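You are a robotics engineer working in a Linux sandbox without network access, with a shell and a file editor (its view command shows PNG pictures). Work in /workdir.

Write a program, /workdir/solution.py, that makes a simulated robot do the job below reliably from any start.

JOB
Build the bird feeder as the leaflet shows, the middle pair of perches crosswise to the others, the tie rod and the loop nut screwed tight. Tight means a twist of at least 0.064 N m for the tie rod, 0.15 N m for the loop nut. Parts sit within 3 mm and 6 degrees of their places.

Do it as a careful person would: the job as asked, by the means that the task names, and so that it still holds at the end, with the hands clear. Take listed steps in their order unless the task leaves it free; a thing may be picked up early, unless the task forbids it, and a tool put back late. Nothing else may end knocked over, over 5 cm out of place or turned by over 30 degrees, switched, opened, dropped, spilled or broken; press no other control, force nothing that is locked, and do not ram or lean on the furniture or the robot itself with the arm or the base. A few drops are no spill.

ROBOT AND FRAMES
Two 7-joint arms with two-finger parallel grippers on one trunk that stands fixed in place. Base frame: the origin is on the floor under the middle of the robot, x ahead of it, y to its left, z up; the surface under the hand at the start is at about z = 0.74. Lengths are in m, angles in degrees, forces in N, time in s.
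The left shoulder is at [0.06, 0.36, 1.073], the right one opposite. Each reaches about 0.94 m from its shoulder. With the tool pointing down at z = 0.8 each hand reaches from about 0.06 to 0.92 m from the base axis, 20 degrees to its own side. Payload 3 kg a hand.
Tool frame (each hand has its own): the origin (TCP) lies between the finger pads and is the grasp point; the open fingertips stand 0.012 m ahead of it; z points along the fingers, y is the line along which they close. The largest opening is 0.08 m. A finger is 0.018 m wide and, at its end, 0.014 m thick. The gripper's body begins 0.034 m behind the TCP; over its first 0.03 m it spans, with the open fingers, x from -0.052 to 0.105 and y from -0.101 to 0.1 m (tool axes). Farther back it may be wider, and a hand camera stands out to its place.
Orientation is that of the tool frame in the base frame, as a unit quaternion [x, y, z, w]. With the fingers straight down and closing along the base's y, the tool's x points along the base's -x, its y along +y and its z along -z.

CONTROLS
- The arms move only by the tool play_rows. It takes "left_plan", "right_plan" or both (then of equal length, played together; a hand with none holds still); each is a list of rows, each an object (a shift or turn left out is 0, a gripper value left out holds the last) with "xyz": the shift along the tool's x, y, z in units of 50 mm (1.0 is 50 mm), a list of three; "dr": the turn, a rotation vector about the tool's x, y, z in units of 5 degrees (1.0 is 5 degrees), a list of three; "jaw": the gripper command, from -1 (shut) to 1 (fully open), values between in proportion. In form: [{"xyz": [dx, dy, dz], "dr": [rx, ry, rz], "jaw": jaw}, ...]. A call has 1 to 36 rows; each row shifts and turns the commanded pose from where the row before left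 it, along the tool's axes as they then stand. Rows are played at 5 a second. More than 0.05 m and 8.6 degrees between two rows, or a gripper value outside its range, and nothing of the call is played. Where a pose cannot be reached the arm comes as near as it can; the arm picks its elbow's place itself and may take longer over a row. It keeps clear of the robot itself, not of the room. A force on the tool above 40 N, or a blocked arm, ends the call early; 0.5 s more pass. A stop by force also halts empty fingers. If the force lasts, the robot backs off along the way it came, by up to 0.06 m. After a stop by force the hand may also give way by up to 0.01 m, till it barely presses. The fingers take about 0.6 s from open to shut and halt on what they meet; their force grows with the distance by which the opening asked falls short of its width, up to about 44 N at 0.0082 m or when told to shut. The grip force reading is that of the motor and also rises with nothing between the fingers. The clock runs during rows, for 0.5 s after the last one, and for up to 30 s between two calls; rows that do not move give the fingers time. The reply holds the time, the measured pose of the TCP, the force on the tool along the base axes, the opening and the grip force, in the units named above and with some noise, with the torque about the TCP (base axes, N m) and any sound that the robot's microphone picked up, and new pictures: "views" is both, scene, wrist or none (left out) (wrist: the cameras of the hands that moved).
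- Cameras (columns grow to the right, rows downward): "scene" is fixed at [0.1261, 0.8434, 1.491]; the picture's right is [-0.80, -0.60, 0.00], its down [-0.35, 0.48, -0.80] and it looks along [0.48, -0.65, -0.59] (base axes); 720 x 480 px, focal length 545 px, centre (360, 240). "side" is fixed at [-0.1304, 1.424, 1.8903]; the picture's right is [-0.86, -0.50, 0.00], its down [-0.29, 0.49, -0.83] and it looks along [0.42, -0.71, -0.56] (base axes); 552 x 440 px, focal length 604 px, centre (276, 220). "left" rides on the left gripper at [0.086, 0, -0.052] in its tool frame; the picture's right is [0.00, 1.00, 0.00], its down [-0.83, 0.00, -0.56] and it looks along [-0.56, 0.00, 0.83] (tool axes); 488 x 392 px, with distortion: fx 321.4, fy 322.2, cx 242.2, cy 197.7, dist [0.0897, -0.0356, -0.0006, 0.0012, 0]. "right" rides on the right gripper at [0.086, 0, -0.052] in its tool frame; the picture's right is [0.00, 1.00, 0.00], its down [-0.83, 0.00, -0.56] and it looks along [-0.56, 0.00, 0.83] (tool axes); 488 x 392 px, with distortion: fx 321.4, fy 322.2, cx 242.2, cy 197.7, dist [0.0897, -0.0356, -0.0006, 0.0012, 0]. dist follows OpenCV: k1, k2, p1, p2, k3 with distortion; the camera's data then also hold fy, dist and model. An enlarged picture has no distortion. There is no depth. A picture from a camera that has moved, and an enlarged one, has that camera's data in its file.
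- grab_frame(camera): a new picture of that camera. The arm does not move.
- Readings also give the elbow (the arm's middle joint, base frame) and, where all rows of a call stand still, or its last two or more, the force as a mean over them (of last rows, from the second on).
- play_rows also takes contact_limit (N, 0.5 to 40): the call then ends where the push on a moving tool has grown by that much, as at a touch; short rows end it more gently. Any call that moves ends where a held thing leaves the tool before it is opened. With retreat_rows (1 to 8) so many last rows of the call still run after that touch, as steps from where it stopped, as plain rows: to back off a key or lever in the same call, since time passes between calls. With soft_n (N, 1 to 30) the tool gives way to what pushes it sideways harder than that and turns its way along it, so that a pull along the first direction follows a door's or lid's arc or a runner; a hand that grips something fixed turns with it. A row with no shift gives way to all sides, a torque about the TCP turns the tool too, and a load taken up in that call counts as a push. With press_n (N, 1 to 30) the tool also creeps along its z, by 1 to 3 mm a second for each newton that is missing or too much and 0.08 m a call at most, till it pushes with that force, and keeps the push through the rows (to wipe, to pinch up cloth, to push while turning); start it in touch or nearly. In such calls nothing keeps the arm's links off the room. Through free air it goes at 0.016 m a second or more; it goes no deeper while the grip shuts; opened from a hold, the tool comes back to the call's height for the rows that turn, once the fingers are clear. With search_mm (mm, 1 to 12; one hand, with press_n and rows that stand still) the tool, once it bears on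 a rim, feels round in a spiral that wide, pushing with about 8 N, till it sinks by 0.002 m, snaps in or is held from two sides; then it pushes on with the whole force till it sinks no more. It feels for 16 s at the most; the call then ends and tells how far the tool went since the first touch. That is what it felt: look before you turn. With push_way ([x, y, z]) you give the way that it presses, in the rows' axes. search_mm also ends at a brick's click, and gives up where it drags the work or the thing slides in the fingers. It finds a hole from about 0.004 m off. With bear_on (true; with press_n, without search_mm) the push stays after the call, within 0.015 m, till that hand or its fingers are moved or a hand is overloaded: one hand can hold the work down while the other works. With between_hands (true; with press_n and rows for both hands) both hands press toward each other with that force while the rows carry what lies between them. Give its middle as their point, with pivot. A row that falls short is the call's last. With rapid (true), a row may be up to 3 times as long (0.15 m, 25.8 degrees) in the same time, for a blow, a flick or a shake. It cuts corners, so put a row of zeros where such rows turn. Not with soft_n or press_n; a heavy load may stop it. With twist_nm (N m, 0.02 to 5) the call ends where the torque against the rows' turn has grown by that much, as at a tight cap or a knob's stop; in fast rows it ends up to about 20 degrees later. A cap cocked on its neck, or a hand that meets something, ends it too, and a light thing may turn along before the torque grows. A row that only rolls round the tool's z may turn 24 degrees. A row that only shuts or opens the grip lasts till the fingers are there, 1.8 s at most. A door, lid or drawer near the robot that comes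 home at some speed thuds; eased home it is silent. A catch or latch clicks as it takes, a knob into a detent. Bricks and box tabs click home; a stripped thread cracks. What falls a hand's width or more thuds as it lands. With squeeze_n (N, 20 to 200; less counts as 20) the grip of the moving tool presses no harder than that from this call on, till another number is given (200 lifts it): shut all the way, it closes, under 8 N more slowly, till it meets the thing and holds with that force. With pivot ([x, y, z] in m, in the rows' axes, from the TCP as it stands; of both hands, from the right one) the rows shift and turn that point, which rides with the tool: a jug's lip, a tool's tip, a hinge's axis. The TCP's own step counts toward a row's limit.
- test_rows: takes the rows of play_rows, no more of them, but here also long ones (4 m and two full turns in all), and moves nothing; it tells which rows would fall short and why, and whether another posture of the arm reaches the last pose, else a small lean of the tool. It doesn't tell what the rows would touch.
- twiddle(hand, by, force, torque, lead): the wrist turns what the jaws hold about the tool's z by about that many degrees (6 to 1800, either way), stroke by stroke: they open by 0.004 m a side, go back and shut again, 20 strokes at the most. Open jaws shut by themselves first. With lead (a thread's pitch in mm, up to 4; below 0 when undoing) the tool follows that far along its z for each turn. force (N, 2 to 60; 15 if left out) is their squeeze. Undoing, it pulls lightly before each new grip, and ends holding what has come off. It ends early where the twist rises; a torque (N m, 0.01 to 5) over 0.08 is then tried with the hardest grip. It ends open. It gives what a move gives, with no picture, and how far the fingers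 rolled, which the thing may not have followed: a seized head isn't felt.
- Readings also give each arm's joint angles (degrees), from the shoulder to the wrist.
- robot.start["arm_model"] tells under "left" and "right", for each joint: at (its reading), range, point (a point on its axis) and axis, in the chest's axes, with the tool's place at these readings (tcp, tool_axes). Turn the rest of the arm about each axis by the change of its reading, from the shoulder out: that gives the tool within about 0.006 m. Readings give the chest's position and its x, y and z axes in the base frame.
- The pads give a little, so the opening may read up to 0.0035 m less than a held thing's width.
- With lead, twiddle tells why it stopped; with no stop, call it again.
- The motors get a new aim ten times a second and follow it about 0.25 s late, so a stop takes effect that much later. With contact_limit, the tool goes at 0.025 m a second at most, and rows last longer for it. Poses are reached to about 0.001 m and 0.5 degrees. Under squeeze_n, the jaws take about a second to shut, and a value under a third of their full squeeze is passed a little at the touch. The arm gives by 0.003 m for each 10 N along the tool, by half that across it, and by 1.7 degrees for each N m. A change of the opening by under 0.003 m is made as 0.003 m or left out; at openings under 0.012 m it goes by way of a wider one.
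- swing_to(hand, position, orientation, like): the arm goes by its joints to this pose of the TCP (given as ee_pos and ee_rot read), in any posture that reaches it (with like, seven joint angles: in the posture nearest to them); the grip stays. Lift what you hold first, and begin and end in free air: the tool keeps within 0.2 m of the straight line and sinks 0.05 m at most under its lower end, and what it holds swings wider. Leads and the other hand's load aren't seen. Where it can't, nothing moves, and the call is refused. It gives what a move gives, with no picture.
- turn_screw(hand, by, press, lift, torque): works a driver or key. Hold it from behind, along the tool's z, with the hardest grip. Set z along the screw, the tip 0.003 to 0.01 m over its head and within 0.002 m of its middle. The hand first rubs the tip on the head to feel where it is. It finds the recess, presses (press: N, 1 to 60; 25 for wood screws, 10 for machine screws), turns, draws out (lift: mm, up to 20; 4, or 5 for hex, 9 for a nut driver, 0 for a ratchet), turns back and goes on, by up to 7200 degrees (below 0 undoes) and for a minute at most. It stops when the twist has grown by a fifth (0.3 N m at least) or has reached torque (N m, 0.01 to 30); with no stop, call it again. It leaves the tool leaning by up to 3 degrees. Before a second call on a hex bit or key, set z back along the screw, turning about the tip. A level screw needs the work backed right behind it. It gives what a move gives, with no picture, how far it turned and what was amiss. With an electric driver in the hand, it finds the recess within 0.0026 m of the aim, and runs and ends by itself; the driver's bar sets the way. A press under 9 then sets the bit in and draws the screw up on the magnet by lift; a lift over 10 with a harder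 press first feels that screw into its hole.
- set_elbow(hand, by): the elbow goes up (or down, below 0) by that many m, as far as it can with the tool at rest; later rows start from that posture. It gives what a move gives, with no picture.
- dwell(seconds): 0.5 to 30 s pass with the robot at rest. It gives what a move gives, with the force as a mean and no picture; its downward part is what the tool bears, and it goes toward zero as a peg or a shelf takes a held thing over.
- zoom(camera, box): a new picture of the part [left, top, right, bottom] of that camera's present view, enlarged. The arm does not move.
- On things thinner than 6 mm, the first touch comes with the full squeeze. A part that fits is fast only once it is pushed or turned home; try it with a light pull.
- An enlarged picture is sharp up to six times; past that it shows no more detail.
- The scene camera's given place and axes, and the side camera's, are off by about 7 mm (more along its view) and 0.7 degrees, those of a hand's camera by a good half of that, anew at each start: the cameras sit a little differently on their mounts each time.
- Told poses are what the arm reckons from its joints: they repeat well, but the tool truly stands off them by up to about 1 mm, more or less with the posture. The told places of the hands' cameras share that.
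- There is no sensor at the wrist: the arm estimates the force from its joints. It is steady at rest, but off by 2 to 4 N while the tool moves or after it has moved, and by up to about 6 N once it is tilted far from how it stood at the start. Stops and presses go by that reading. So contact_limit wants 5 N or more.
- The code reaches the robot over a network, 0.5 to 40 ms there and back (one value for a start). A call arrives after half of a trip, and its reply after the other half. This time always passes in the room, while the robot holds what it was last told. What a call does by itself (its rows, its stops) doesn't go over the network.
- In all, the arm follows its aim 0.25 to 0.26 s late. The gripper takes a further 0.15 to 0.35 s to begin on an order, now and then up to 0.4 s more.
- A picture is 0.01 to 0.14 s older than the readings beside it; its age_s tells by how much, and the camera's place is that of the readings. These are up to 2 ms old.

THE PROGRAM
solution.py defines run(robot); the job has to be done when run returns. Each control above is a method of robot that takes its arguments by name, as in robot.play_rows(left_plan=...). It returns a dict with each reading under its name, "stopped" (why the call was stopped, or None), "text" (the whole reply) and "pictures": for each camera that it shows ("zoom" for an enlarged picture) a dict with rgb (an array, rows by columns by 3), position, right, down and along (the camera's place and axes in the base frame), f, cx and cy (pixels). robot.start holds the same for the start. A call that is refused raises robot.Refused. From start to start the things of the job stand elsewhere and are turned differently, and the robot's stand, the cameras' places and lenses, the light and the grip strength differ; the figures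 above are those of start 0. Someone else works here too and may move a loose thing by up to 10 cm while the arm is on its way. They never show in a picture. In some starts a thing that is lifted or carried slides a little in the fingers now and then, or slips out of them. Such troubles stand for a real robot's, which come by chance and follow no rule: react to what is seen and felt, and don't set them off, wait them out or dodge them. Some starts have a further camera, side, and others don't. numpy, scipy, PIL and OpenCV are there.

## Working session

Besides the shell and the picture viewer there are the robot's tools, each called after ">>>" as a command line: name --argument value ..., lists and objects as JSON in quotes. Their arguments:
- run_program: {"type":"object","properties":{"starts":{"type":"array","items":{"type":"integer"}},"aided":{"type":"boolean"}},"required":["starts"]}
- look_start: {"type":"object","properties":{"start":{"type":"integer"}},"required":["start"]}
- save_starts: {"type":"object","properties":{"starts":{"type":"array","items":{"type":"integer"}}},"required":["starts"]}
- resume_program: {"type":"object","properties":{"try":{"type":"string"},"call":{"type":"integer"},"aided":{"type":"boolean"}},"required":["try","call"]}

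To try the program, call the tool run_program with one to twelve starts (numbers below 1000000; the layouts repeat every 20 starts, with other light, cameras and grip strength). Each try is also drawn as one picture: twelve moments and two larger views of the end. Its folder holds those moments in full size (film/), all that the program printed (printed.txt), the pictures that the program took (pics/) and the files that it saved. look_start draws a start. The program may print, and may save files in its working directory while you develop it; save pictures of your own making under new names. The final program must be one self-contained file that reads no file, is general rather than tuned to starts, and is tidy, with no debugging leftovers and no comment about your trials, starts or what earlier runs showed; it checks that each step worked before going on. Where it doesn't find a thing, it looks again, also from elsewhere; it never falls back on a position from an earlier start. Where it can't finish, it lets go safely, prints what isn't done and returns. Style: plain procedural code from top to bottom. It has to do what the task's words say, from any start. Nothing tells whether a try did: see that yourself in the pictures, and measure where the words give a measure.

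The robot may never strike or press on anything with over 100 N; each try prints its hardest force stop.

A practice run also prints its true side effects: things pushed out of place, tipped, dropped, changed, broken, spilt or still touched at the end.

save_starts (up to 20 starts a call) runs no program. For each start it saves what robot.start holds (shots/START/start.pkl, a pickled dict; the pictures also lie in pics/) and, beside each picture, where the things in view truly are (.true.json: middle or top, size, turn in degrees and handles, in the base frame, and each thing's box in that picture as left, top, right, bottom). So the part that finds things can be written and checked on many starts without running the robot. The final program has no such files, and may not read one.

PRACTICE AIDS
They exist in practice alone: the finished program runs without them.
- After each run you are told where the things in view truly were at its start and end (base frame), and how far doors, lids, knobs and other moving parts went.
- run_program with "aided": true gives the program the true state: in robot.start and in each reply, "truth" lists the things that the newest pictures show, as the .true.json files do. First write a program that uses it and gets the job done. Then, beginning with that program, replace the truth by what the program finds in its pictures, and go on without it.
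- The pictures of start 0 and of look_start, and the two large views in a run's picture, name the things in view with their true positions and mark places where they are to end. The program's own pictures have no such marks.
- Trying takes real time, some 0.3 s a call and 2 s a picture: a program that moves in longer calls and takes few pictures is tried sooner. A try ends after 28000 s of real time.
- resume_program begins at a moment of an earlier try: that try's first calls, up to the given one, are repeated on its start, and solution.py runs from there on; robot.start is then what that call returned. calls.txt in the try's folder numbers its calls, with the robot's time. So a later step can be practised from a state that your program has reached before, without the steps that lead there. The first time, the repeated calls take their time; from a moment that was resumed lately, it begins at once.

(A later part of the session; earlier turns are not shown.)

```bash
cd /workdir && wc -l src/* && cat src/80_build*
```

```text
    76 src/10_geometry.py
    52 src/20_shapes.py
   107 src/30_parts.py
    45 src/40_hand.py
   223 src/42_arms.py
   145 src/45_moves.py
   159 src/50_edges.py
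   285 src/55_find.py
   279 src/60_look.py
   273 src/70_handle.py
   559 src/80_build.py
  2203 total
# ---------------------------------------------------------------- building the feeder

def step(kind, support, *places):
    """A step of the leaflet: a part, the kind of part that it goes on, and its possible places on that."""
    return {"kind": kind, "support": support, "places": places}


PERCH = step("perch", "block", *(half @ shift(38 * MM, 0, 12 * MM) for half in quarters(2)))
TIER = [PERCH, PERCH, step("tube", "block", shift(z=33 * MM))]
CROSSWISE = step("block", "tube", shift(z=45 * MM) @ turn("z", 90))
LEAFLET = [step("rod", "dish", shift(z=ROD_FOOT)), step("cone", "dish", shift(z=20 * MM)),
           step("block", "dish", *(shift(z=15 * MM) @ quarter for quarter in quarters(4)[:2])), *TIER,
           CROSSWISE, *TIER, CROSSWISE, *TIER,
           step("roof", "tube", shift(z=45 * MM)), step("nut", "roof", shift(z=40 * MM))]
# How far over its seat a part first meets what it goes on.
ENTRIES = {"cone": 0.0, "block": 5 * MM, "perch": 11 * MM, "tube": 5 * MM, "roof": 5 * MM, **THREADS}
ATTEMPTS = 7
DROOP = 4           # degrees by which a perch hangs in its loose socket
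ROLL = 300          # degrees of the wrist's range that a stroke takes
LEAN = 3 * MM       # how far the hand is sent past a part that it leans on; the arm's give makes 10 N of that


def last_built(kind):
    return max((thing for thing in built_things() if thing["kind"] == kind), key=lambda thing: thing["pose"][2, 3])


def open_places(step):
    """The step's places, on its support, that no part has taken yet."""
    taken = [thing["pose"][:3, 3] for thing in built_things() if thing["kind"] == step["kind"]]
    return [place for place in step["places"]
            if all(np.linalg.norm((last_built(step["support"])["pose"] @ place)[:3, 3] - point) > 0.02 for point in taken)]


def upright(place):
    return shift(*place[:3, 3]) @ turn("z", heading(place))


def seat_of(step, place):
    return upright(last_built(step["support"])["pose"]) @ place


def rise_for(kind, place):
    """How far over its seat a part is brought first: clear of its socket, or of the tie rod's top."""
    return 0.05 if kind in ("rod", "perch") else TABLE + ROD_TOP + 0.025 - place[2, 3]


def ways_to_fit(step, hand, grips, margin=0.002):
    def path_to(place, grip):
        path = approach(place, grip)
        return [shift(z=share * rise_for(step["kind"], place)) @ path[-1] for share in (1, 0.6)] + path

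    places = open_places(step)
    ways = find_ways(hand, step["kind"], [seat_of(step, place) for place in places], grips, surroundings(), path_to, margin)
    return [{**way, "seat": inverse(seat_of(step, np.eye(4))) @ way["place"], "label": places[way["number"]]} for way in ways]


def spin(degrees):
    """A clockwise turn about the feeder's axis."""
    middle = last_built("dish")["pose"][:3, 3]
    return shift(*middle) @ turn("z", -degrees) @ shift(*-middle)


def fitting_options(step, hand):
    """For each grip the easiest way to fit a part, and the angle that the feeder has to be turned by first."""
    ways, grips = [], FITTING[step["kind"]]
    for angle in {"rod": (0,), "perch": range(0, 181, 30)}.get(step["kind"], (0, 45)):
        move_things(built_things(), spin(angle))
        ways += [{**way, "angle": angle, "cost": way["cost"] + 1.5 * (angle > 0)} for way in ways_to_fit(step, hand, grips)]
        move_things(built_things(), spin(-angle))
        grips = [grip for grip in grips if not any(way["grip"] is grip and way["cost"] < 1.8 for way in ways)]
    return best_of_each_grip(sorted(ways, key=cost_of))


def fit_feeder(view, guess, degrees):
    """The dish's pose near a guess, turned by up to some degrees, in which a view shows the feeder, and the share."""
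    feeder, dish, fits = built_things(), last_built("dish")["pose"], []
    for yaw in sorted(range(-(degrees // 8) * 8, degrees + 1, 8), key=abs):
        start = guess @ turn("z", yaw)
        move_things(feeder, start @ inverse(dish))
        motion, share = measure([view], feeder, start, (5, 5, 0.5, 0.1, 0.1, 3), 10)
        move_things(feeder, dish @ inverse(start))
        fits.append((level(motion @ start), share - 0.0003 * abs(yaw)))
    return max(fits, key=lambda fit: fit[1])


def move_feeder(place, share):
    if share < SEEN:
        raise Hitch("the feeder isn't where it was seen")
    move_things(built_things(), place @ inverse(last_built("dish")["pose"]))


def sight_feeder(robot, hand, degrees):
    view = photograph(robot, hand, corners_of(built_things()))
    move_feeder(*fit_feeder(view, last_built("dish")["pose"], degrees))


def locate_feeder(robot):
    """Finds where the feeder stands, in case it was moved; gives two views of it."""
    views = []
    top = corners_of([thing for thing in built_things() if thing["kind"] != "rod"])[:, 2].max()
    for degrees in (48, 0):
        dish = last_built("dish")["pose"]
        point = np.append(dish[:2, 3], top - 0.02)
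        hand = look_at(robot, free_hands(point), point, (0.3, 0.38), (0, 15), away_from=views)
        view = photograph(robot, hand)
        fits = [fit_feeder(view, dish, degrees)]
        if fits[0][1] < 0.55:
            unknown = covered(view, [thing for thing in loose_things() if COLOURS[thing["kind"]] != "green"])
            reach = int(0.13 * view["f"] / project(view, point)[1])
            fits.append(fit_feeder(view, match_outline(view, "dish", dish, unknown, reach)[1], 96))
        move_feeder(*max(fits, key=lambda fit: fit[1]))
        views.append(view)
    return views


def rolling(degrees, pace=24):
    """Rows that turn the tool about its z by pace degrees each; above 0 is the way that tightens."""
    count = int(abs(degrees) / pace) + 1
    return [{"dr": [0, 0, float(degrees) / count / 5]}] * count


def advancing(distance):
    return [{"xyz": [0, 0, float(distance) / 0.05]}]


def room_to_roll(hand, joints=None):
    """How many degrees the wrist can still turn the way that tightens."""
    joints = posture(hand) if joints is None else joints
    tools, axes, _ = chain(hand, joints[None])
    low, high = STATE["arm", hand]["limits"][6]
    return np.degrees(high - joints[6] if axes[0, 6] @ tools[0, :3, 2] > 0 else joints[6] - low)


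def with_most_roll(ways):
    """Of the easy ways, the one that leaves the wrist most room to turn."""
    return min(ways, key=lambda way: 0.3 * way["cost"] - room_to_roll(way["hand"], way["posture"]) / 100)


def turn_feeder(robot, degrees):
    """Turns the feeder on the table by its tie rod, the way that tightens the rod."""
    rod, grip = last_built("rod"), FITTING["rod"][0]
    ways = [way for hand in free_hands(rod["pose"][:3, 3]) for way in ways_to_take(rod, hand, [grip])]
    if not ways:
        raise Hitch("no hand reaches the tie rod's top")
    hand = min(ways, key=cost_of)["hand"]
    set_opening(robot, hand, grip["opening"])
    travel(robot, hand, min(ways, key=cost_of)["posture"])
    play(robot, hand, rolling(min(0, room_to_roll(hand) - degrees - 10)))
    sight_feeder(robot, hand, 4)
    path = approach(shift(*rod["pose"][:3, 3]) @ turn("z", heading(tool_pose(hand)) - heading(grip["pose"])), grip)
    STATE["way out", hand] = [path[1], path[0]]
    if not (glide(robot, hand, path[1], 0.012) and feel_to(robot, hand, path[-1])):
        raise Hitch("the hand can't get to the tie rod")
    settle(robot, hand, path[-1], 0.0004)
    shut(robot, hand, 200)
    play(robot, hand, rolling(degrees, 10))
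    set_opening(robot, hand, grip["opening"])
    move_things(built_things(), spin(degrees))
    STATE["way out", hand] = [shift(z=0.075) @ tool_pose(hand)]
    way_out(robot, hand)
    sight_feeder(robot, hand, 24)


def fetch(robot, step):
    """Gets a part for a step into a hand that can fit it; gives that hand."""
    kind, fits = step["kind"], None
    for _ in range(12):
        fits = fits or {hand: fitting_options(step, hand) for hand in HANDS}
        fitters = {hand: [way["grip"] for way in ways] for hand, ways in fits.items() if ways}
        if not fitters:
            raise Hitch(f"no hand reaches the place of the {kind}")
        things, plans = find(robot, kind), []
        things = [thing for thing in things if thing.get("misplaced")] or things
        for thing in things:
            doubt = 0 if thing.get("views") else 1.5 - thing["score"]
            plans += [(way["cost"] + fit["cost"] + doubt, thing, way, fit) for hand in fitters for fit in fits[hand]
< truncated lines 234-288 >
...t, hand, shift(*min(choices, key=lambda choice: choice[0], default=(0, (0, 0, 0)))[1]) @ tool_pose(hand), 0.012)
    view = photograph(robot, hand, np.concatenate([top, corners_of([thing])]))
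    measure_hold([view], thing)
    tip = shift(*apply(rod["pose"], (0, 0, ROD_TOP - ROD_FOOT)))
    motion, share = measure([photograph(robot, hand, top)], [rod], tip, (3, 3, 0.4, 0.3, 0.3, 0.01), 8)
    if share < SEEN:
        raise Hitch("the tie rod isn't where it was seen")
    return (motion @ tip)[:3, 3]


def sight_seat(robot, thing, step, seat, watcher=None):
    """Measures a held part and what it is to go on in the same pictures; gives the part's place."""
    support = last_built(step["support"])
    corners = corners_of([thing, support])
    corners = corners[np.linalg.norm(corners - thing["pose"][:3, 3], axis=1) < 0.09]
    views = [photograph(robot, thing["hand"], corners)]
    motion, share = measure(views, [support], support["pose"], (2, 2, 0.8, 0.3, 0.3, 2), 6)
    if share < SEEN:
        raise Hitch(f"the {support['kind']} isn't where it was seen")
    move_things(built_things(), upright(motion @ support["pose"]) @ inverse(support["pose"]))
    if watcher:
        views += view_on(robot, watcher, support, corners)
    measure_hold(views + ([photograph(robot, thing["hand"])] if thing["kind"] == "rod" else []), thing)
    return seat_of(step, seat)


def thread_on(robot, thing, place):
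    """Lowers a held part over the tie rod's top; the cone and the roof fit closely there."""
    kind, top = thing["kind"], place.copy()
    top[:2, 3] = sight_rod_top(robot, thing)[:2]
    top[2, 3] = TABLE + ROD_TOP - 5 * MM * (kind == "roof")
    line_up(robot, thing, top, 0.018)
    STATE["way out", thing["hand"]] = [shift(z=0.01) @ tool_pose(thing["hand"])]
    if kind in ("cone", "roof"):
        for offset in [np.eye(4)] + [quarter @ shift(0.8 * MM) @ inverse(quarter) for quarter in quarters(4)]:
            if descend(robot, thing, offset @ top, (12, 7, 3, 0, -4, -9, -12, -14, -17, -22)):
                break
            line_up(robot, thing, top, 0.018)
        else:
            raise Hitch(f"the {kind} doesn't go over the tie rod")
    return top


def set_down(robot, thing, step, way, watcher):
    """Lines a held part up with what it goes on, lowers it into its seat and lets go."""
    hand, kind = thing["hand"], thing["kind"]
    place, entry = seat_of(step, way["seat"]), ENTRIES[kind] / MM
    hover = place @ shift(5 * MM * (kind == "perch"))
    if not feel_to(robot, hand, shift(z=(entry + 14) * MM) @ hover @ inverse(thing["hold"]), 0.01, 12.0):
        raise Hitch(f"the {kind} has met something on its way down")
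    for _ in range(3 * (kind not in ("cone", "roof"))):
        place = sight_seat(robot, thing, step, way["seat"], watcher)
        distance, angle = difference(shift(z=(entry + 12) * MM) @ place, thing["pose"])
        line_up(robot, thing, place, (entry + 11) * MM)
        if distance < 0.003 and angle < 2:
            break
    descend(robot, thing, place, (entry + 8, entry + 5, entry + 2.5, entry + 0.5, max(entry - 3, 1), 0))
    if thing["pose"][2, 3] - place[2, 3] > 0.003:
        raise Hitch(f"the {kind} doesn't go into its seat")
    release(robot, hand)
    STATE["astray"] = True
    STATE["way out", hand] = approach(tool_pose(hand), {"pose": np.eye(4)})[1::-1]
    way_out(robot, hand)


def misfit(thing, place):
    """How far a part is from a place, and by what angle, whichever way round it is."""
    distance, angle = min((difference(thing["pose"], place @ way) for way in SYMMETRIES[thing["kind"]]),
                          key=lambda error: error[0] + error[1] * MM)
    return distance, lean_of(thing["pose"]) if thing["kind"] in ("rod", "cone", "nut") else angle


def is_seated(views, thing, step):
    """Measures a part at its place, and what it stands on; tells whether it sits as it should."""
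    kind, support = thing["kind"], last_built(step["support"])
    motion, share = measure(views, [support], support["pose"], (1, 1, 1, 2, 2, 1), 4)
    if share > 0.45 and difference(motion @ support["pose"], support["pose"])[1] > 3.5:
        return False
    seat = min((seat_of(step, label) for label in open_places(step)), key=lambda place: sum(misfit(thing, place)))
    seat = seat @ turn("y", DROOP * (kind == "perch"))
    if kind == "nut":
        seat = seat @ turn("z", heading(thing["pose"]) - heading(seat))
    fits = []
    for guess, doubt in ((seat, 0.0), (thing["pose"], 0.03)):
        thing["pose"] = guess
        motion, share = measure(views, [thing], guess, (1, 1, 2, 2, 2, 0.01 if kind in ("rod", "cone") else 2), 6)
        fits.append((share - doubt, motion @ guess))
    share, thing["pose"] = max(fits, key=lambda fit: fit[0])
    distance, angle = misfit(thing, seat)
    return share > SEEN and distance < 0.0025 and angle < 4


def check_seat(robot, thing, step, hands):
    """Looks whether a part sits right, from where some hands are and, if it doesn't seem so, from other sides too."""
    support, views = last_built(step["support"]), []
    for count in range(3):
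        if count or not hands:
            point = middle_of(thing["kind"], thing["pose"])
            sides = (135, 165, 195, 225, 255, 105) if thing["kind"] == "perch" else range(0, 360, 30)
            hands = [look_at(robot, free_hands(point), point, (0.22, 0.3), (0, 15, 30),
                             np.add(sides, heading(thing["pose"])), views)]
        for hand in hands:
            views += view_on(robot, hand, support, corners_of([thing, support]))
        if views and is_seated(views, thing, step):
            return True
    thing["views"] = views
    return False


def stroke(robot, hand, degrees, pace, **options):
    """Turns a gripped part the way that tightens, leaning on it; tells whether a rising twist has stopped it."""
    play(robot, hand, advancing(LEAN + PITCH * degrees / 360))
    stopped = play(robot, hand, rolling(degrees, pace), **options)["stopped"]
    if not stopped:
        play(robot, hand, advancing(-LEAN))
    check_grip(hand)
    return bool(options and stopped)


def has_caught(robot, thing, step):
    """Lifts a part a little, and sees whether what it is screwed to comes along."""
    hand, support = thing["hand"], last_built(step["support"])
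    play(robot, hand, advancing(-0.004) * 2)
    view = photograph(robot, hand, corners_of([support]))
    play(robot, hand, advancing(0.004) * 2)
    motion, share = measure([view], [support], support["pose"], (3, 3, 6, 1.5, 1.5, 5), 10)
    return share < SEEN or (motion @ support["pose"])[2, 3] - support["pose"][2, 3] > 0.003


def start_thread(robot, thing, step, way):
    """Sets a held part on the mouth of its thread, gives it its first turn and lets go."""
    hand, kind = thing["hand"], thing["kind"]
    place, entry = seat_of(step, way["seat"]), THREADS[kind] / MM
    for _ in range(4):
        if kind == "nut":
            place[:2, 3] = thread_on(robot, thing, place)[:2, 3]
        else:
            line_up(robot, thing, place, (entry + 12) * MM)
            place = sight_seat(robot, thing, step, way["seat"])
        descend(robot, thing, place, entry + np.array([9, 6, 4, 2, 0.5, -1.5, -3.5, -5.5, -7.5, -10]))
        degrees = room_to_roll(hand)
        stroke(robot, hand, degrees, 12)
        if has_caught(robot, thing, step):
            thing["to turn"] = THREADS[kind] / PITCH * 360 - degrees
            release(robot, hand)
            STATE["way out", hand] = [shift(z=0.075) @ tool_pose(hand)]
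            return
        play(robot, hand, advancing(-0.015) + rolling(-degrees))
    raise Hitch(f"the {kind}'s thread doesn't catch")


def screw_rod(robot, hand, rod):
    """Runs the tie rod down in long strokes, and tightens it; tells whether the twist showed it tight."""
    while rod["to turn"] > 1.5 * ROLL:
        play(robot, hand, rolling(room_to_roll(hand) - ROLL))
        grasp(robot, hand, rod, rod["grip"])
        stroke(robot, hand, ROLL, 20)
        release(robot, hand)
        rod["to turn"] -= ROLL
    reply = note(robot.twiddle(hand=hand, by=rod["to turn"] + 400, force=15, torque=0.1, lead=PITCH / MM))
    rod["to turn"] = 0
    play(robot, hand, rolling(min(0, room_to_roll(hand) - 40)))
    grasp(robot, hand, rod, rod["grip"])
    stopped = stroke(robot, hand, 24, 3, twist_nm=0.18)
    release(robot, hand)
    return stopped or "torque asked" in reply["text"]


def screw_nut(robot, hand, nut):
    """Runs the loop nut down in half turns till the twist rises; tells whether it did."""
    tight = False
    while not tight and nut["to turn"] > -900:
        play(robot, hand, rolling(-180 * (room_to_roll(hand) < 140)))
        grasp(robot, hand, nut, nut["grip"])
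        degrees = min(room_to_roll(hand), 200)
        tight = stroke(robot, hand, degrees, 12, twist_nm=0.25)
        release(robot, hand)
        nut["to turn"] -= degrees
    nut["to turn"] = 0
    return tight


def bring(robot, step):
    """Fetches a step's part, unless a hand has it, and brings it over its place; gives the part and its way."""
    kind = step["kind"]
    hand = next(filter(held_by, HANDS), None) or fetch(robot, step)
    thing = held_by(hand)
    measure_hold([photograph(robot, hand, corners_of([thing]))], thing)
    ways = ways_to_fit(step, hand, [present_grip(thing)], 0.0005)
    if not ways:
        put_down(robot, hand)
        raise Hitch(f"the {kind} can't be fitted as it was held")
    way = with_most_roll(ways) if kind in THREADS else ways[0]
    travel(robot, hand, way["posture"])
    STATE["way out", hand] = [tool_pose(hand)]
    return thing, way


def screw_part(robot, step):
    """Starts a step's part in its thread, unless it stands there already, and screws it tight."""
    kind = step["kind"]
    thing = next((thing for thing in things_of(kind) if "to turn" in thing), None)
    if thing:
        ways = [way for hand in HANDS for way in ways_to_take(thing, hand, FITTING[kind])]
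        if not ways or not reach_for(robot, thing, way := with_most_roll(ways)):
            raise Hitch(f"no hand gets at the {kind} to tighten it")
        thing["grip"] = way["grip"]
    else:
        thing, way = bring(robot, step)
        start_thread(robot, thing, step, way)
    tight = (screw_rod if kind == "rod" else screw_nut)(robot, way["hand"], thing)
    way_out(robot, way["hand"])
    sight_feeder(robot, way["hand"], 48)
    if not tight:
        raise Hitch(f"the {kind} doesn't get tight")
    seat = seat_of(step, step["places"][0])
    thing["pose"] = shift(*seat[:3, 3]) @ turn("z", heading(thing["pose"]))
    if not check_seat(robot, thing, step, [way["hand"]]):
        raise Hitch(f"the {kind} doesn't sit right")
    return thing


def set_part(robot, step):
    """Sets a step's part in its seat."""
    thing, way = bring(robot, step)
    watcher = None
    if step["kind"] == "perch":
        watcher = post_watcher(robot, thing, way["place"])
    else:
        thread_on(robot, thing, way["place"])
    set_down(robot, thing, step, way, watcher)
    if not check_seat(robot, thing, step, [hand for hand in HANDS if hand in (way["hand"], watcher)]):
        forget(thing)
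        raise Hitch(f"the {step['kind']} doesn't sit right")
    return thing


# ---------------------------------------------------------------- putting things right after a hitch

def part_at_place(views, step):
    """The part that some views show in or near one of a step's open places, if they show one."""
    kind, best = step["kind"], {"score": 0.5}
    span = {"block": 180, "tube": 90, "roof": 90, "nut": 180}.get(kind, 1)
    for label in open_places(step)[:2 if kind == "perch" else 1]:
        for yaw in range(0, span, 15):
            for height in {0.0, ENTRIES[kind] / 2, ENTRIES[kind]}:
                thing = {"kind": kind, "pose": seat_of(step, label) @ shift(z=height) @ turn("z", yaw)}
                spread = (1, 1, 2, 0.5, 0.5, 5) if kind in THREADS else (4, 4, 2, 5, 5, 6)
                motion, share = measure(views, [thing], thing["pose"], spread, 10)
                if share - height > best["score"]:
                    best = {"kind": kind, "pose": motion @ thing["pose"], "score": share - height, "views": views}
    return best if "pose" in best else None


def recover(robot, step):
    """Backs the hands out and looks at everything anew; gives the step's part if that turns out to be in place."""
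    for hand in HANDS:
        if "to turn" in (held_by(hand) or ()):
            release(robot, hand)
        way_out(robot, hand)
    for thing in STATE["things"]:
        thing["views"] = []
    for thing in things_of(step["kind"]):
        if "to turn" in thing or thing.get("misplaced") and not thing.get("hand"):
            forget(thing)
            STATE["astray"] = True
    views = locate_feeder(robot)
    if not STATE["astray"]:
        return None
    thing = part_at_place(views, step)
    if thing is None:
        for view in views + sweep(robot):
            update_things(view)
    elif step["kind"] in THREADS:
        left = thing["pose"][2, 3] - seat_of(step, step["places"][0])[2, 3]
        STATE["things"].append({**thing, "to turn": max(left / PITCH * 360, 0), "standing": True})
    else:
        STATE["things"].append(thing)
        if check_seat(robot, thing, step, []):
            return thing
        thing.update({"misplaced": True, "on rod": step["kind"] != "perch"})
    STATE["astray"] = False
    return None


def carry_out(robot, step):
    """Does a step of the leaflet, trying again after each hitch."""
    for thing in STATE["things"]:
        thing["views"] = []
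    for attempt in range(ATTEMPTS):
        try:
            thing = recover(robot, step) if attempt else None
            thing = thing or (screw_part if step["kind"] in THREADS else set_part)(robot, step)
        except Hitch as hitch:
            print(f"Fitting the {step['kind']}: {hitch}.")
        else:
            STATE["things"].append({"kind": thing["kind"], "pose": upright(thing["pose"]), "built": True})
            forget(thing)
            STATE["astray"] = False
            return
    raise Hitch(f"the {step['kind']} can't be fitted")


def let_go(robot):
    """Leaves the hands empty and clear."""
    for hand in HANDS:
        try:
            if "to turn" in (held_by(hand) or ()):
                release(robot, hand)
            way_out(robot, hand)
            if held_by(hand):
                put_down(robot, hand)
            park(robot, hand)
        except Hitch as hitch:
            print(f"The {hand} hand stays where it is: {hitch}.")


def run(robot):
    begin(robot)
    steps = list(LEAFLET)
    try:
        survey(robot)
        while steps:
            carry_out(robot, steps[0])
            steps.pop(0)
        print("The feeder is built.")
    except Hitch as hitch:
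        print(f"Stopped, as {hitch}. Not fitted: {', '.join(step['kind'] for step in steps)}.")
    let_go(robot)
```

```bash
cd /workdir && sed -n 170,232p src/80_build.py && cat src/70_handle.py
```

```text
        if not fitters:
            raise Hitch(f"no hand reaches the place of the {kind}")
        things, plans = find(robot, kind), []
        things = [thing for thing in things if thing.get("misplaced")] or things
        for thing in things:
            doubt = 0 if thing.get("views") else 1.5 - thing["score"]
            plans += [(way["cost"] + fit["cost"] + doubt, thing, way, fit) for hand in fitters for fit in fits[hand]
                      for way in ways_to_take(thing, hand, [fit["grip"]])[:1]]
        _, thing, way, fit = min(plans, key=lambda plan: plan[0], default=(0, None, None, None))
        thing = thing or max(things, key=lambda thing: bool(thing.get("views")) + thing["score"])
        if not thing.get("views") and not thing.get("standing"):
            look_closely(robot, thing)
        elif way and fit["angle"]:
            turn_feeder(robot, fit["angle"])
            fits = None
        elif way:
            if take(robot, thing, way):
                return way["hand"]
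        else:
            takes = best_of_each_grip(sorted((way for hand in HANDS for way in
                                              ways_to_take(thing, hand, FITTING[kind] + CARRYING[kind])), key=cost_of))
            takes.sort(key=cost_of)
            if not takes:
                thing["score"], thing["views"] = 0.0, []
                raise Hitch(f"no hand can get at the {kind}")
            relay = plan_relay(thing, takes, fitters)
            first = relay[0] if relay else plan_handover(thing, takes, fitters)
            if take(robot, thing, first or takes[0]):
                if first and not relay:
                    hand_over(robot, first["hand"], fitters[other(first["hand"])])
                    return other(first["hand"])
                put_down(robot, thing["hand"], relay[1] if relay else ())
    raise Hitch(f"no {kind} can be had in a grip that fits")


def line_up(robot, thing, place, height, pace=0.008):
    """Brings a held part over a place."""
    glide(robot, thing["hand"], shift(z=height) @ place @ inverse(thing["hold"]), pace)


def descend(robot, thing, place, heights):
    """Lowers a held part through some heights (mm) over a place, steering its foot; tells if it met nothing."""
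    hand = thing["hand"]
    for height in heights:
        error = place[:3, 3] + height * MM * UP - thing["pose"][:3, 3]
        if not feel_to(robot, hand, shift(*error) @ tool_pose(hand), 0.002, 8.0):
            return False
    return True


def sight_rod_top(robot, thing):
    """Looks past the held part at the tie rod's top, and gives the place of that."""
    hand, rod = thing["hand"], last_built("rod")
    corners = corners_of([rod])
    top, choices = corners[corners[:, 2] > TABLE + ROD_TOP - 0.02], []
    for offset in [(0, 0, 0)] + [way[:3, 0] * size for way in quarters(8) for size in (0.02, 0.035, 0.05, 0.065, 0.08)]:
        view = view_from(hand, shift(*offset) @ tool_pose(hand))
        screens = np.concatenate([view["screens"], triangles_of([thing]) + offset])
        if inside(view, project(view, top)[0], 15).all() and not hidden(view, top, screens).any():
            slant = np.linalg.norm(unit(top.mean(0) - view["pose"][:3, 3])[:2])
            choices.append((np.linalg.norm(offset) + 0.2 * slant * (thing["kind"] not in ("block", "tube")), offset))
    glide(robot, hand, shift(*min(choices, key=lambda choice: choice[0], default=(0, (0, 0, 0)))[1]) @ tool_pose(hand), 0.012)
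    view = photograph(robot, hand, np.concatenate([top, corners_of([thing])]))
# ---------------------------------------------------------------- taking parts, putting them down, handing them over

def approach(place, grip):
    """The tool's poses on the way to a grip, from where it takes a last look."""
    end = place @ grip["pose"]
    return [shift(z=0.055) @ end @ shift(z=-0.03), shift(z=0.04) @ end, shift(z=0.02) @ end, end]


def find_ways(hand, kind, places, grips, tree, path_to=approach, margin=0.003):
    """The ways in which a hand can have a part at one of some places in one of some grips, the easiest first."""
    ways = []
    for opening in sorted({grip["opening"] for grip in grips}):
        options = [{"hand": hand, "grip": grip, "number": number, "place": place @ symmetry}
                   for grip in grips if grip["opening"] == opening
                   for number, place in enumerate(places) for symmetry in SYMMETRIES[kind]]
        paths = [path_to(option["place"], option["grip"]) for option in options]
        for cost, k, first in workable(hand, paths, hand_boxes(opening), tree, margin) if paths else ():
            ways.append({**options[k], "cost": cost, "posture": first})
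    return sorted(ways, key=cost_of)


def cost_of(way):
    return way["cost"]


def best_of_each_grip(ways):
    return list({id(way["grip"]): way for way in ways[::-1]}.values())


def ways_to_take(thing, hand, grips):
    """The ways to take a part where it lies; those like one that has failed there count as harder."""
    ways = find_ways(hand, thing["kind"], [thing["pose"]], grips, surroundings(), margin=0.002)
    for way in ways:
        apart = [difference(way["place"] @ way["grip"]["pose"], place) for name, place in STATE["troubles"] if name == hand]
        way["cost"] += sum(distance < 0.015 and angle < 20 for distance, angle in apart)
    return sorted(ways, key=cost_of)


def present_grip(thing):
    return {**thing["grip"], "pose": inverse(thing["hold"])}


def sharpen(robot, hand, thing):
    """Measures a loose part from where the hand is about to take it; it may turn out to lie another way."""
    view = photograph(robot, hand, corners_of([thing]))
    views, seen, fits = thing.get("views", []) + [view], thing["pose"], []
    tries = [(seen, (4, 4, 1.2, 1, 1, 4), 0.0), (seen, (6, 6, 6, 7, 7, 7), 0.06)]
    tries += [(rival, (5, 5, 3, 3, 3, 7), 0.08) for rival in thing.pop("rivals", [])]
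    for guess, spread, doubt in [(seen, (2, 2, 0.3, 1, 1, 0.01), 0.0)] if thing.get("standing") else tries:
        thing["pose"] = guess
        frame = guess if thing.get("standing") else shift(*middle_of(thing["kind"], guess))
        motion, share = measure(views, [thing], frame, spread, 10)
        fits.append((share - doubt, motion @ guess))
        if max(fit[0] for fit in fits) > 0.7:
            break
    share, thing["pose"] = max(fits, key=lambda fit: fit[0])
    if min(share, measure([view], [thing], thing["pose"], [0.01] * 6, 0)[1]) < SEEN:
        STATE["misleading"] += thing.get("views", [])
        raise Hitch(f"the {thing['kind']} isn't where it was seen")
    thing["views"] = views[:2]


def measure_hold(views, thing):
    """Finds how a part sits in the fingers, which it may have slid or swung in."""
    frame, first = tool_pose(thing["hand"]), thing["first hold"]
    swing = np.degrees(0.003 / SHAPES[thing["kind"]]["radius"])
    close, wide = (1.5, 0.5, 1.5, 0.5, min(swing, 3), 0.7), (5, 1, 5, 2, min(4 * swing, 10), 3)
    tries = [(0, close, 4, 0.0, 0.6), (0, wide, 14, 0.05, 0.5)]
    tries += [(angle, wide, 10, 0.12, 0.6) for angle in (12, -12, 24, -24, 40, -40)]
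    fits = []
    for angle, spread, search, doubt, enough in tries:
        thing["pose"] = frame @ shift(z=0.005) @ turn("y", angle) @ shift(z=-0.005) @ first
        motion, share = measure(views, [thing], frame, spread, search)
        fits.append((share - doubt, inverse(frame) @ motion @ thing["pose"], doubt))
        if max(fit[0] for fit in fits) > enough and (doubt or difference(motion @ frame, frame)[0] < 0.003):
            break
    share, hold, doubt = max(fits, key=lambda fit: fit[0])
    if share >= SEEN:
        thing.update({"hold": hold, "first hold": hold if doubt else first})
    thing["pose"] = frame @ thing["hold"]
    if share < SEEN:
        raise Hitch(f"the {thing['kind']} doesn't sit in the fingers as it should")


def grasp(robot, hand, thing, grip):
    shut(robot, hand, 36)
    if not -0.005 < gap(hand) - grip["width"] < 0.003 or gap(hand) < 0.0015:
        set_opening(robot, hand, grip["opening"])
        raise Hitch(f"the fingers have missed the {thing['kind']}")
    thing.update(hand=hand, grip=grip, width=gap(hand), standing=False, views=[])
    thing["hold"] = thing["first hold"] = inverse(grip["pose"])
    note(STATE["now"])


def release(robot, hand):
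    thing = held_by(hand)
    thing["hand"] = None
    set_opening(robot, hand, thing["grip"]["opening"])


def way_out(robot, hand):
    """Takes a hand back along the way by which it came in among the things."""
    while STATE.get(("way out", hand)):
        glide(robot, hand, STATE["way out", hand].pop(0), 0.008)


def reach_for(robot, thing, way):
    """Brings the open fingers round a part; gives False if a last look calls for another way."""
    hand, grip = way["hand"], way["grip"]
    thing["pose"] = way["place"]
    STATE["troubles"].append((hand, way["place"] @ grip["pose"]))
    set_opening(robot, hand, grip["opening"])
    travel(robot, hand, way["posture"])
    sharpen(robot, hand, thing)
    path = approach(thing["pose"], grip)
    distance, angle = difference(path[0], tool_pose(hand))
    if distance > 0.02 or angle > 12 or hand_room(np.array(path), hand_boxes(grip["opening"]), surroundings()).min() < 0.0005:
        return False
    STATE["way out", hand] = [path[1], path[0]]
    if not (glide(robot, hand, path[1], 0.012) and feel_to(robot, hand, path[-1])):
        raise Hitch(f"the hand can't get to the {thing['kind']}")
    settle(robot, hand, path[-1], 0.0007)
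    return True


def take(robot, thing, way):
    """Picks a part up, and off the tie rod if it is on that; gives False if a last look calls for another way."""
    if not reach_for(robot, thing, way):
        return False
    hand = way["hand"]
    grasp(robot, hand, thing, way["grip"])
    STATE["troubles"].pop()
    rise = TABLE + ROD_TOP + 0.025 - thing["pose"][2, 3] if thing.pop("on rod", False) else 0.08
    STATE["way out", hand] = [shift(z=rise) @ tool_pose(hand)]
    way_out(robot, hand)
    return True


def free_places(thing, near, rest):
    """Poses in which a part could lie in some way on open spots of the table, near a point."""
    kind = thing["kind"]
    grid = np.stack(np.meshgrid(np.arange(0.28, 0.8, 0.02), np.arange(-0.6, 0.6, 0.02)), -1).reshape(-1, 2)
    room = cKDTree(surroundings(thing).data[:, :2]).query(grid)[0] - SHAPES[kind]["radius"]
    merit = np.minimum(room, 0.08) - 0.25 * np.linalg.norm(grid - near[:2], axis=1)
    merit[(room < 0.02) | (STATE["area"].find_simplex(grid) < 0)] = -np.inf
    places = []
    while np.isfinite(merit.max()) and len(places) < 48:
        spot = grid[merit.argmax()]
        merit[np.linalg.norm(grid - spot, axis=1) < 0.07] = -np.inf
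        places += [shift(*spot) @ turned @ shift(*-middle_of(kind, rest)[:2]) @ rest for turned in quarters(8)]
    return places


def put_down(robot, hand, places=()):
    """Lays the held part on the table: at one of some places if it can, else anywhere, best the right way up."""
    thing = held_by(hand)
    kind, near = thing["kind"], tool_pose(hand)[:3, 3]
    try:
        measure_hold([photograph(robot, hand, corners_of([thing]))], thing)
    except Hitch as hitch:
        print("Going by the last look:", hitch)
    as_held = rests(kind, *(pose(rotation=(tool(0, tilt) @ thing["hold"])[:3, :3]) for tilt in (0, -25)))
    ways = find_ways(hand, kind, places, [present_grip(thing)], surroundings(), margin=0.001)
    for rest in RESTS[kind] + [shift(z=height) @ rest for height in (0.002, 0.015) for rest in as_held]:
        ways = ways or find_ways(hand, kind, free_places(thing, near, rest), [present_grip(thing)], surroundings(),
                                 margin=0.001)
    if not ways:
        raise Hitch(f"there is no way to put the {kind} down")
    travel(robot, hand, ways[0]["posture"])
    path = approach(ways[0]["place"], ways[0]["grip"])
    STATE["way out", hand] = [path[1], path[0]]
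    glide(robot, hand, path[2], 0.01)
    feel_to(robot, hand, shift(z=0.001) @ path[-1], 0.003)
    release(robot, hand)
    thing["score"] = 0.5
    way_out(robot, hand)


def plan_relay(thing, takes, fitters):
    """A way to take a part, and places to lay it on from which a hand can take it to build it in."""
    kind, tree = thing["kind"], surroundings(thing)
    places = free_places(thing, np.array([0.45, 0.0]), RESTS[kind][0])
    goals = sorted((way for hand, grips in fitters.items() for way in find_ways(hand, kind, places, grips, tree)),
                   key=cost_of)[:10]
    plans = []
    for first in takes[:14]:
        puts = find_ways(first["hand"], kind, [goal["place"] for goal in goals], [first["grip"]], tree)
        if puts:
            plans.append((first["cost"] + puts[0]["cost"], first, [goals[put["number"]]["place"] for put in puts[:3]]))
    return min(plans, key=lambda plan: plan[0])[1:] if plans else None


def backed(place):
    """The tool's poses on its way straight in to a pose."""
    return [place @ shift(z=-back) for back in (0.06, 0.03, 0.0)]


def plan_meeting(kind, giver, given, grips):
    """Where two hands can meet so that the other one gets a part in one of some grips: a cost and their ways."""
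    taker, tree = other(giver), surroundings()
    crowd = cKDTree(np.concatenate([apply(given["pose"], box_points(hand_boxes(opening)))
                                    for opening in (given["width"], given["opening"])] + [SHAPES[kind]["cloud"]]))
    pairs = [(grip, symmetry) for grip in grips for symmetry in SYMMETRIES[kind][::1 + len(SYMMETRIES[kind]) // 9]]
    rooms = [hand_room(np.array(backed(symmetry @ grip["pose"])), hand_boxes(grip["opening"]), crowd, -1.0).min()
             for grip, symmetry in pairs]
    options = []
    for k in np.argsort(rooms)[::-1][:4]:
        grip, symmetry = pairs[k]
        first, second = -given["pose"][:3, 2], -(symmetry @ grip["pose"])[:3, 2]
        apart = unit(first - second) * (1 if giver == "left" else -1)
        both = unit(first + second + 0.02 * np.cross(apart, (0.3, 0.5, 0.8)))
        middle = (given["pose"][:3, 3] + (symmetry @ grip["pose"])[:3, 3]) / 2
        frame = pose(middle, np.column_stack([np.cross(apart, both), apart, both]))
        options += [(grip, symmetry, shift(*spot) @ turn("y", roll) @ inverse(frame), 0.004 / rooms[k] + 3 * (spot[2] - TABLE))
                    for spot in MEETING_SPOTS for roll in (0, -45, -90) if rooms[k] > 0.003]
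    if not options:
        return None
    boxes = hand_boxes(given["opening"])
    gives = workable(giver, [backed(place @ given["pose"])[::-1] for _, _, place, _ in options],
                     boxes + [part_box(kind, inverse(given["pose"]))], tree, 0.02)
    plans = []
    for cost, number, first in gives[:12]:
        grip, symmetry, place, extra = options[number]
        ways = workable(taker, [backed(place @ symmetry @ grip["pose"])], hand_boxes(grip["opening"]), tree, 0.02)
        if ways and arm_room(taker, ways[0][2][None], cKDTree(arm_cloud(giver, first, given["opening"])))[0] > 0.015:
            plans.append({"cost": cost + ways[0][0] + extra, "postures": (first, ways[0][2]), "grip": grip,
                          "symmetry": symmetry})
    return min(plans, key=cost_of, default=None)


MEETING_SPOTS = [(x, y, TABLE + z) for x, z in ((0.42, 0.17), (0.58, 0.17), (0.4, 0.32), (0.56, 0.42))
                 for y in (-0.2, 0.0, 0.2)]


def plan_handover(thing, takes, fitters):
    """A way to take a part from which the other hand can take it over to build it in."""
    plans = []
    for first in takes:
        meeting = plan_meeting(thing["kind"], first["hand"], first["grip"], fitters.get(other(first["hand"]), []))
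        if meeting:
            plans.append((first["cost"] + meeting["cost"], first))
        if len(plans) == 4:
            break
    return min(plans, key=lambda plan: plan[0])[1] if plans else None


def hand_over(robot, giver, grips):
    thing, taker = held_by(giver), other(giver)
    measure_hold([photograph(robot, giver, corners_of([thing]))], thing)
    meeting = plan_meeting(thing["kind"], giver, present_grip(thing), grips)
    if meeting is None:
        raise Hitch(f"the hands can't meet to pass the {thing['kind']}")
    grip, given = meeting["grip"], thing["grip"]
    set_opening(robot, taker, grip["opening"])
    travel(robot, giver, meeting["postures"][0])
    swing_there(robot, taker, meeting["postures"][1])
    views = [photograph(robot, hand, corners_of([thing])) for hand in (giver, taker)]
    measure_hold(views[:1], thing)
    motion, share = measure(views[1:], [thing], shift(*middle_of(thing["kind"], thing["pose"])), (2, 2, 2, 1.5, 1.5, 1.5), 6)
    if share < SEEN:
        raise Hitch(f"the {taker} hand doesn't see the {thing['kind']} that it is to take")
    path = backed(motion @ thing["pose"] @ meeting["symmetry"] @ grip["pose"])
    STATE["way out", taker] = path[:1]
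    if not (glide(robot, taker, path[1], 0.01) and feel_to(robot, taker, path[2])):
        raise Hitch(f"the {taker} hand can't get to the {thing['kind']}")
    settle(robot, taker, path[2], 0.0005)
    grasp(robot, taker, thing, grip)
    STATE["way out", taker], STATE["way out", giver] = [], backed(tool_pose(giver))[:1]
    set_opening(robot, giver, given["opening"])
    way_out(robot, giver)
    park(robot, giver)
```

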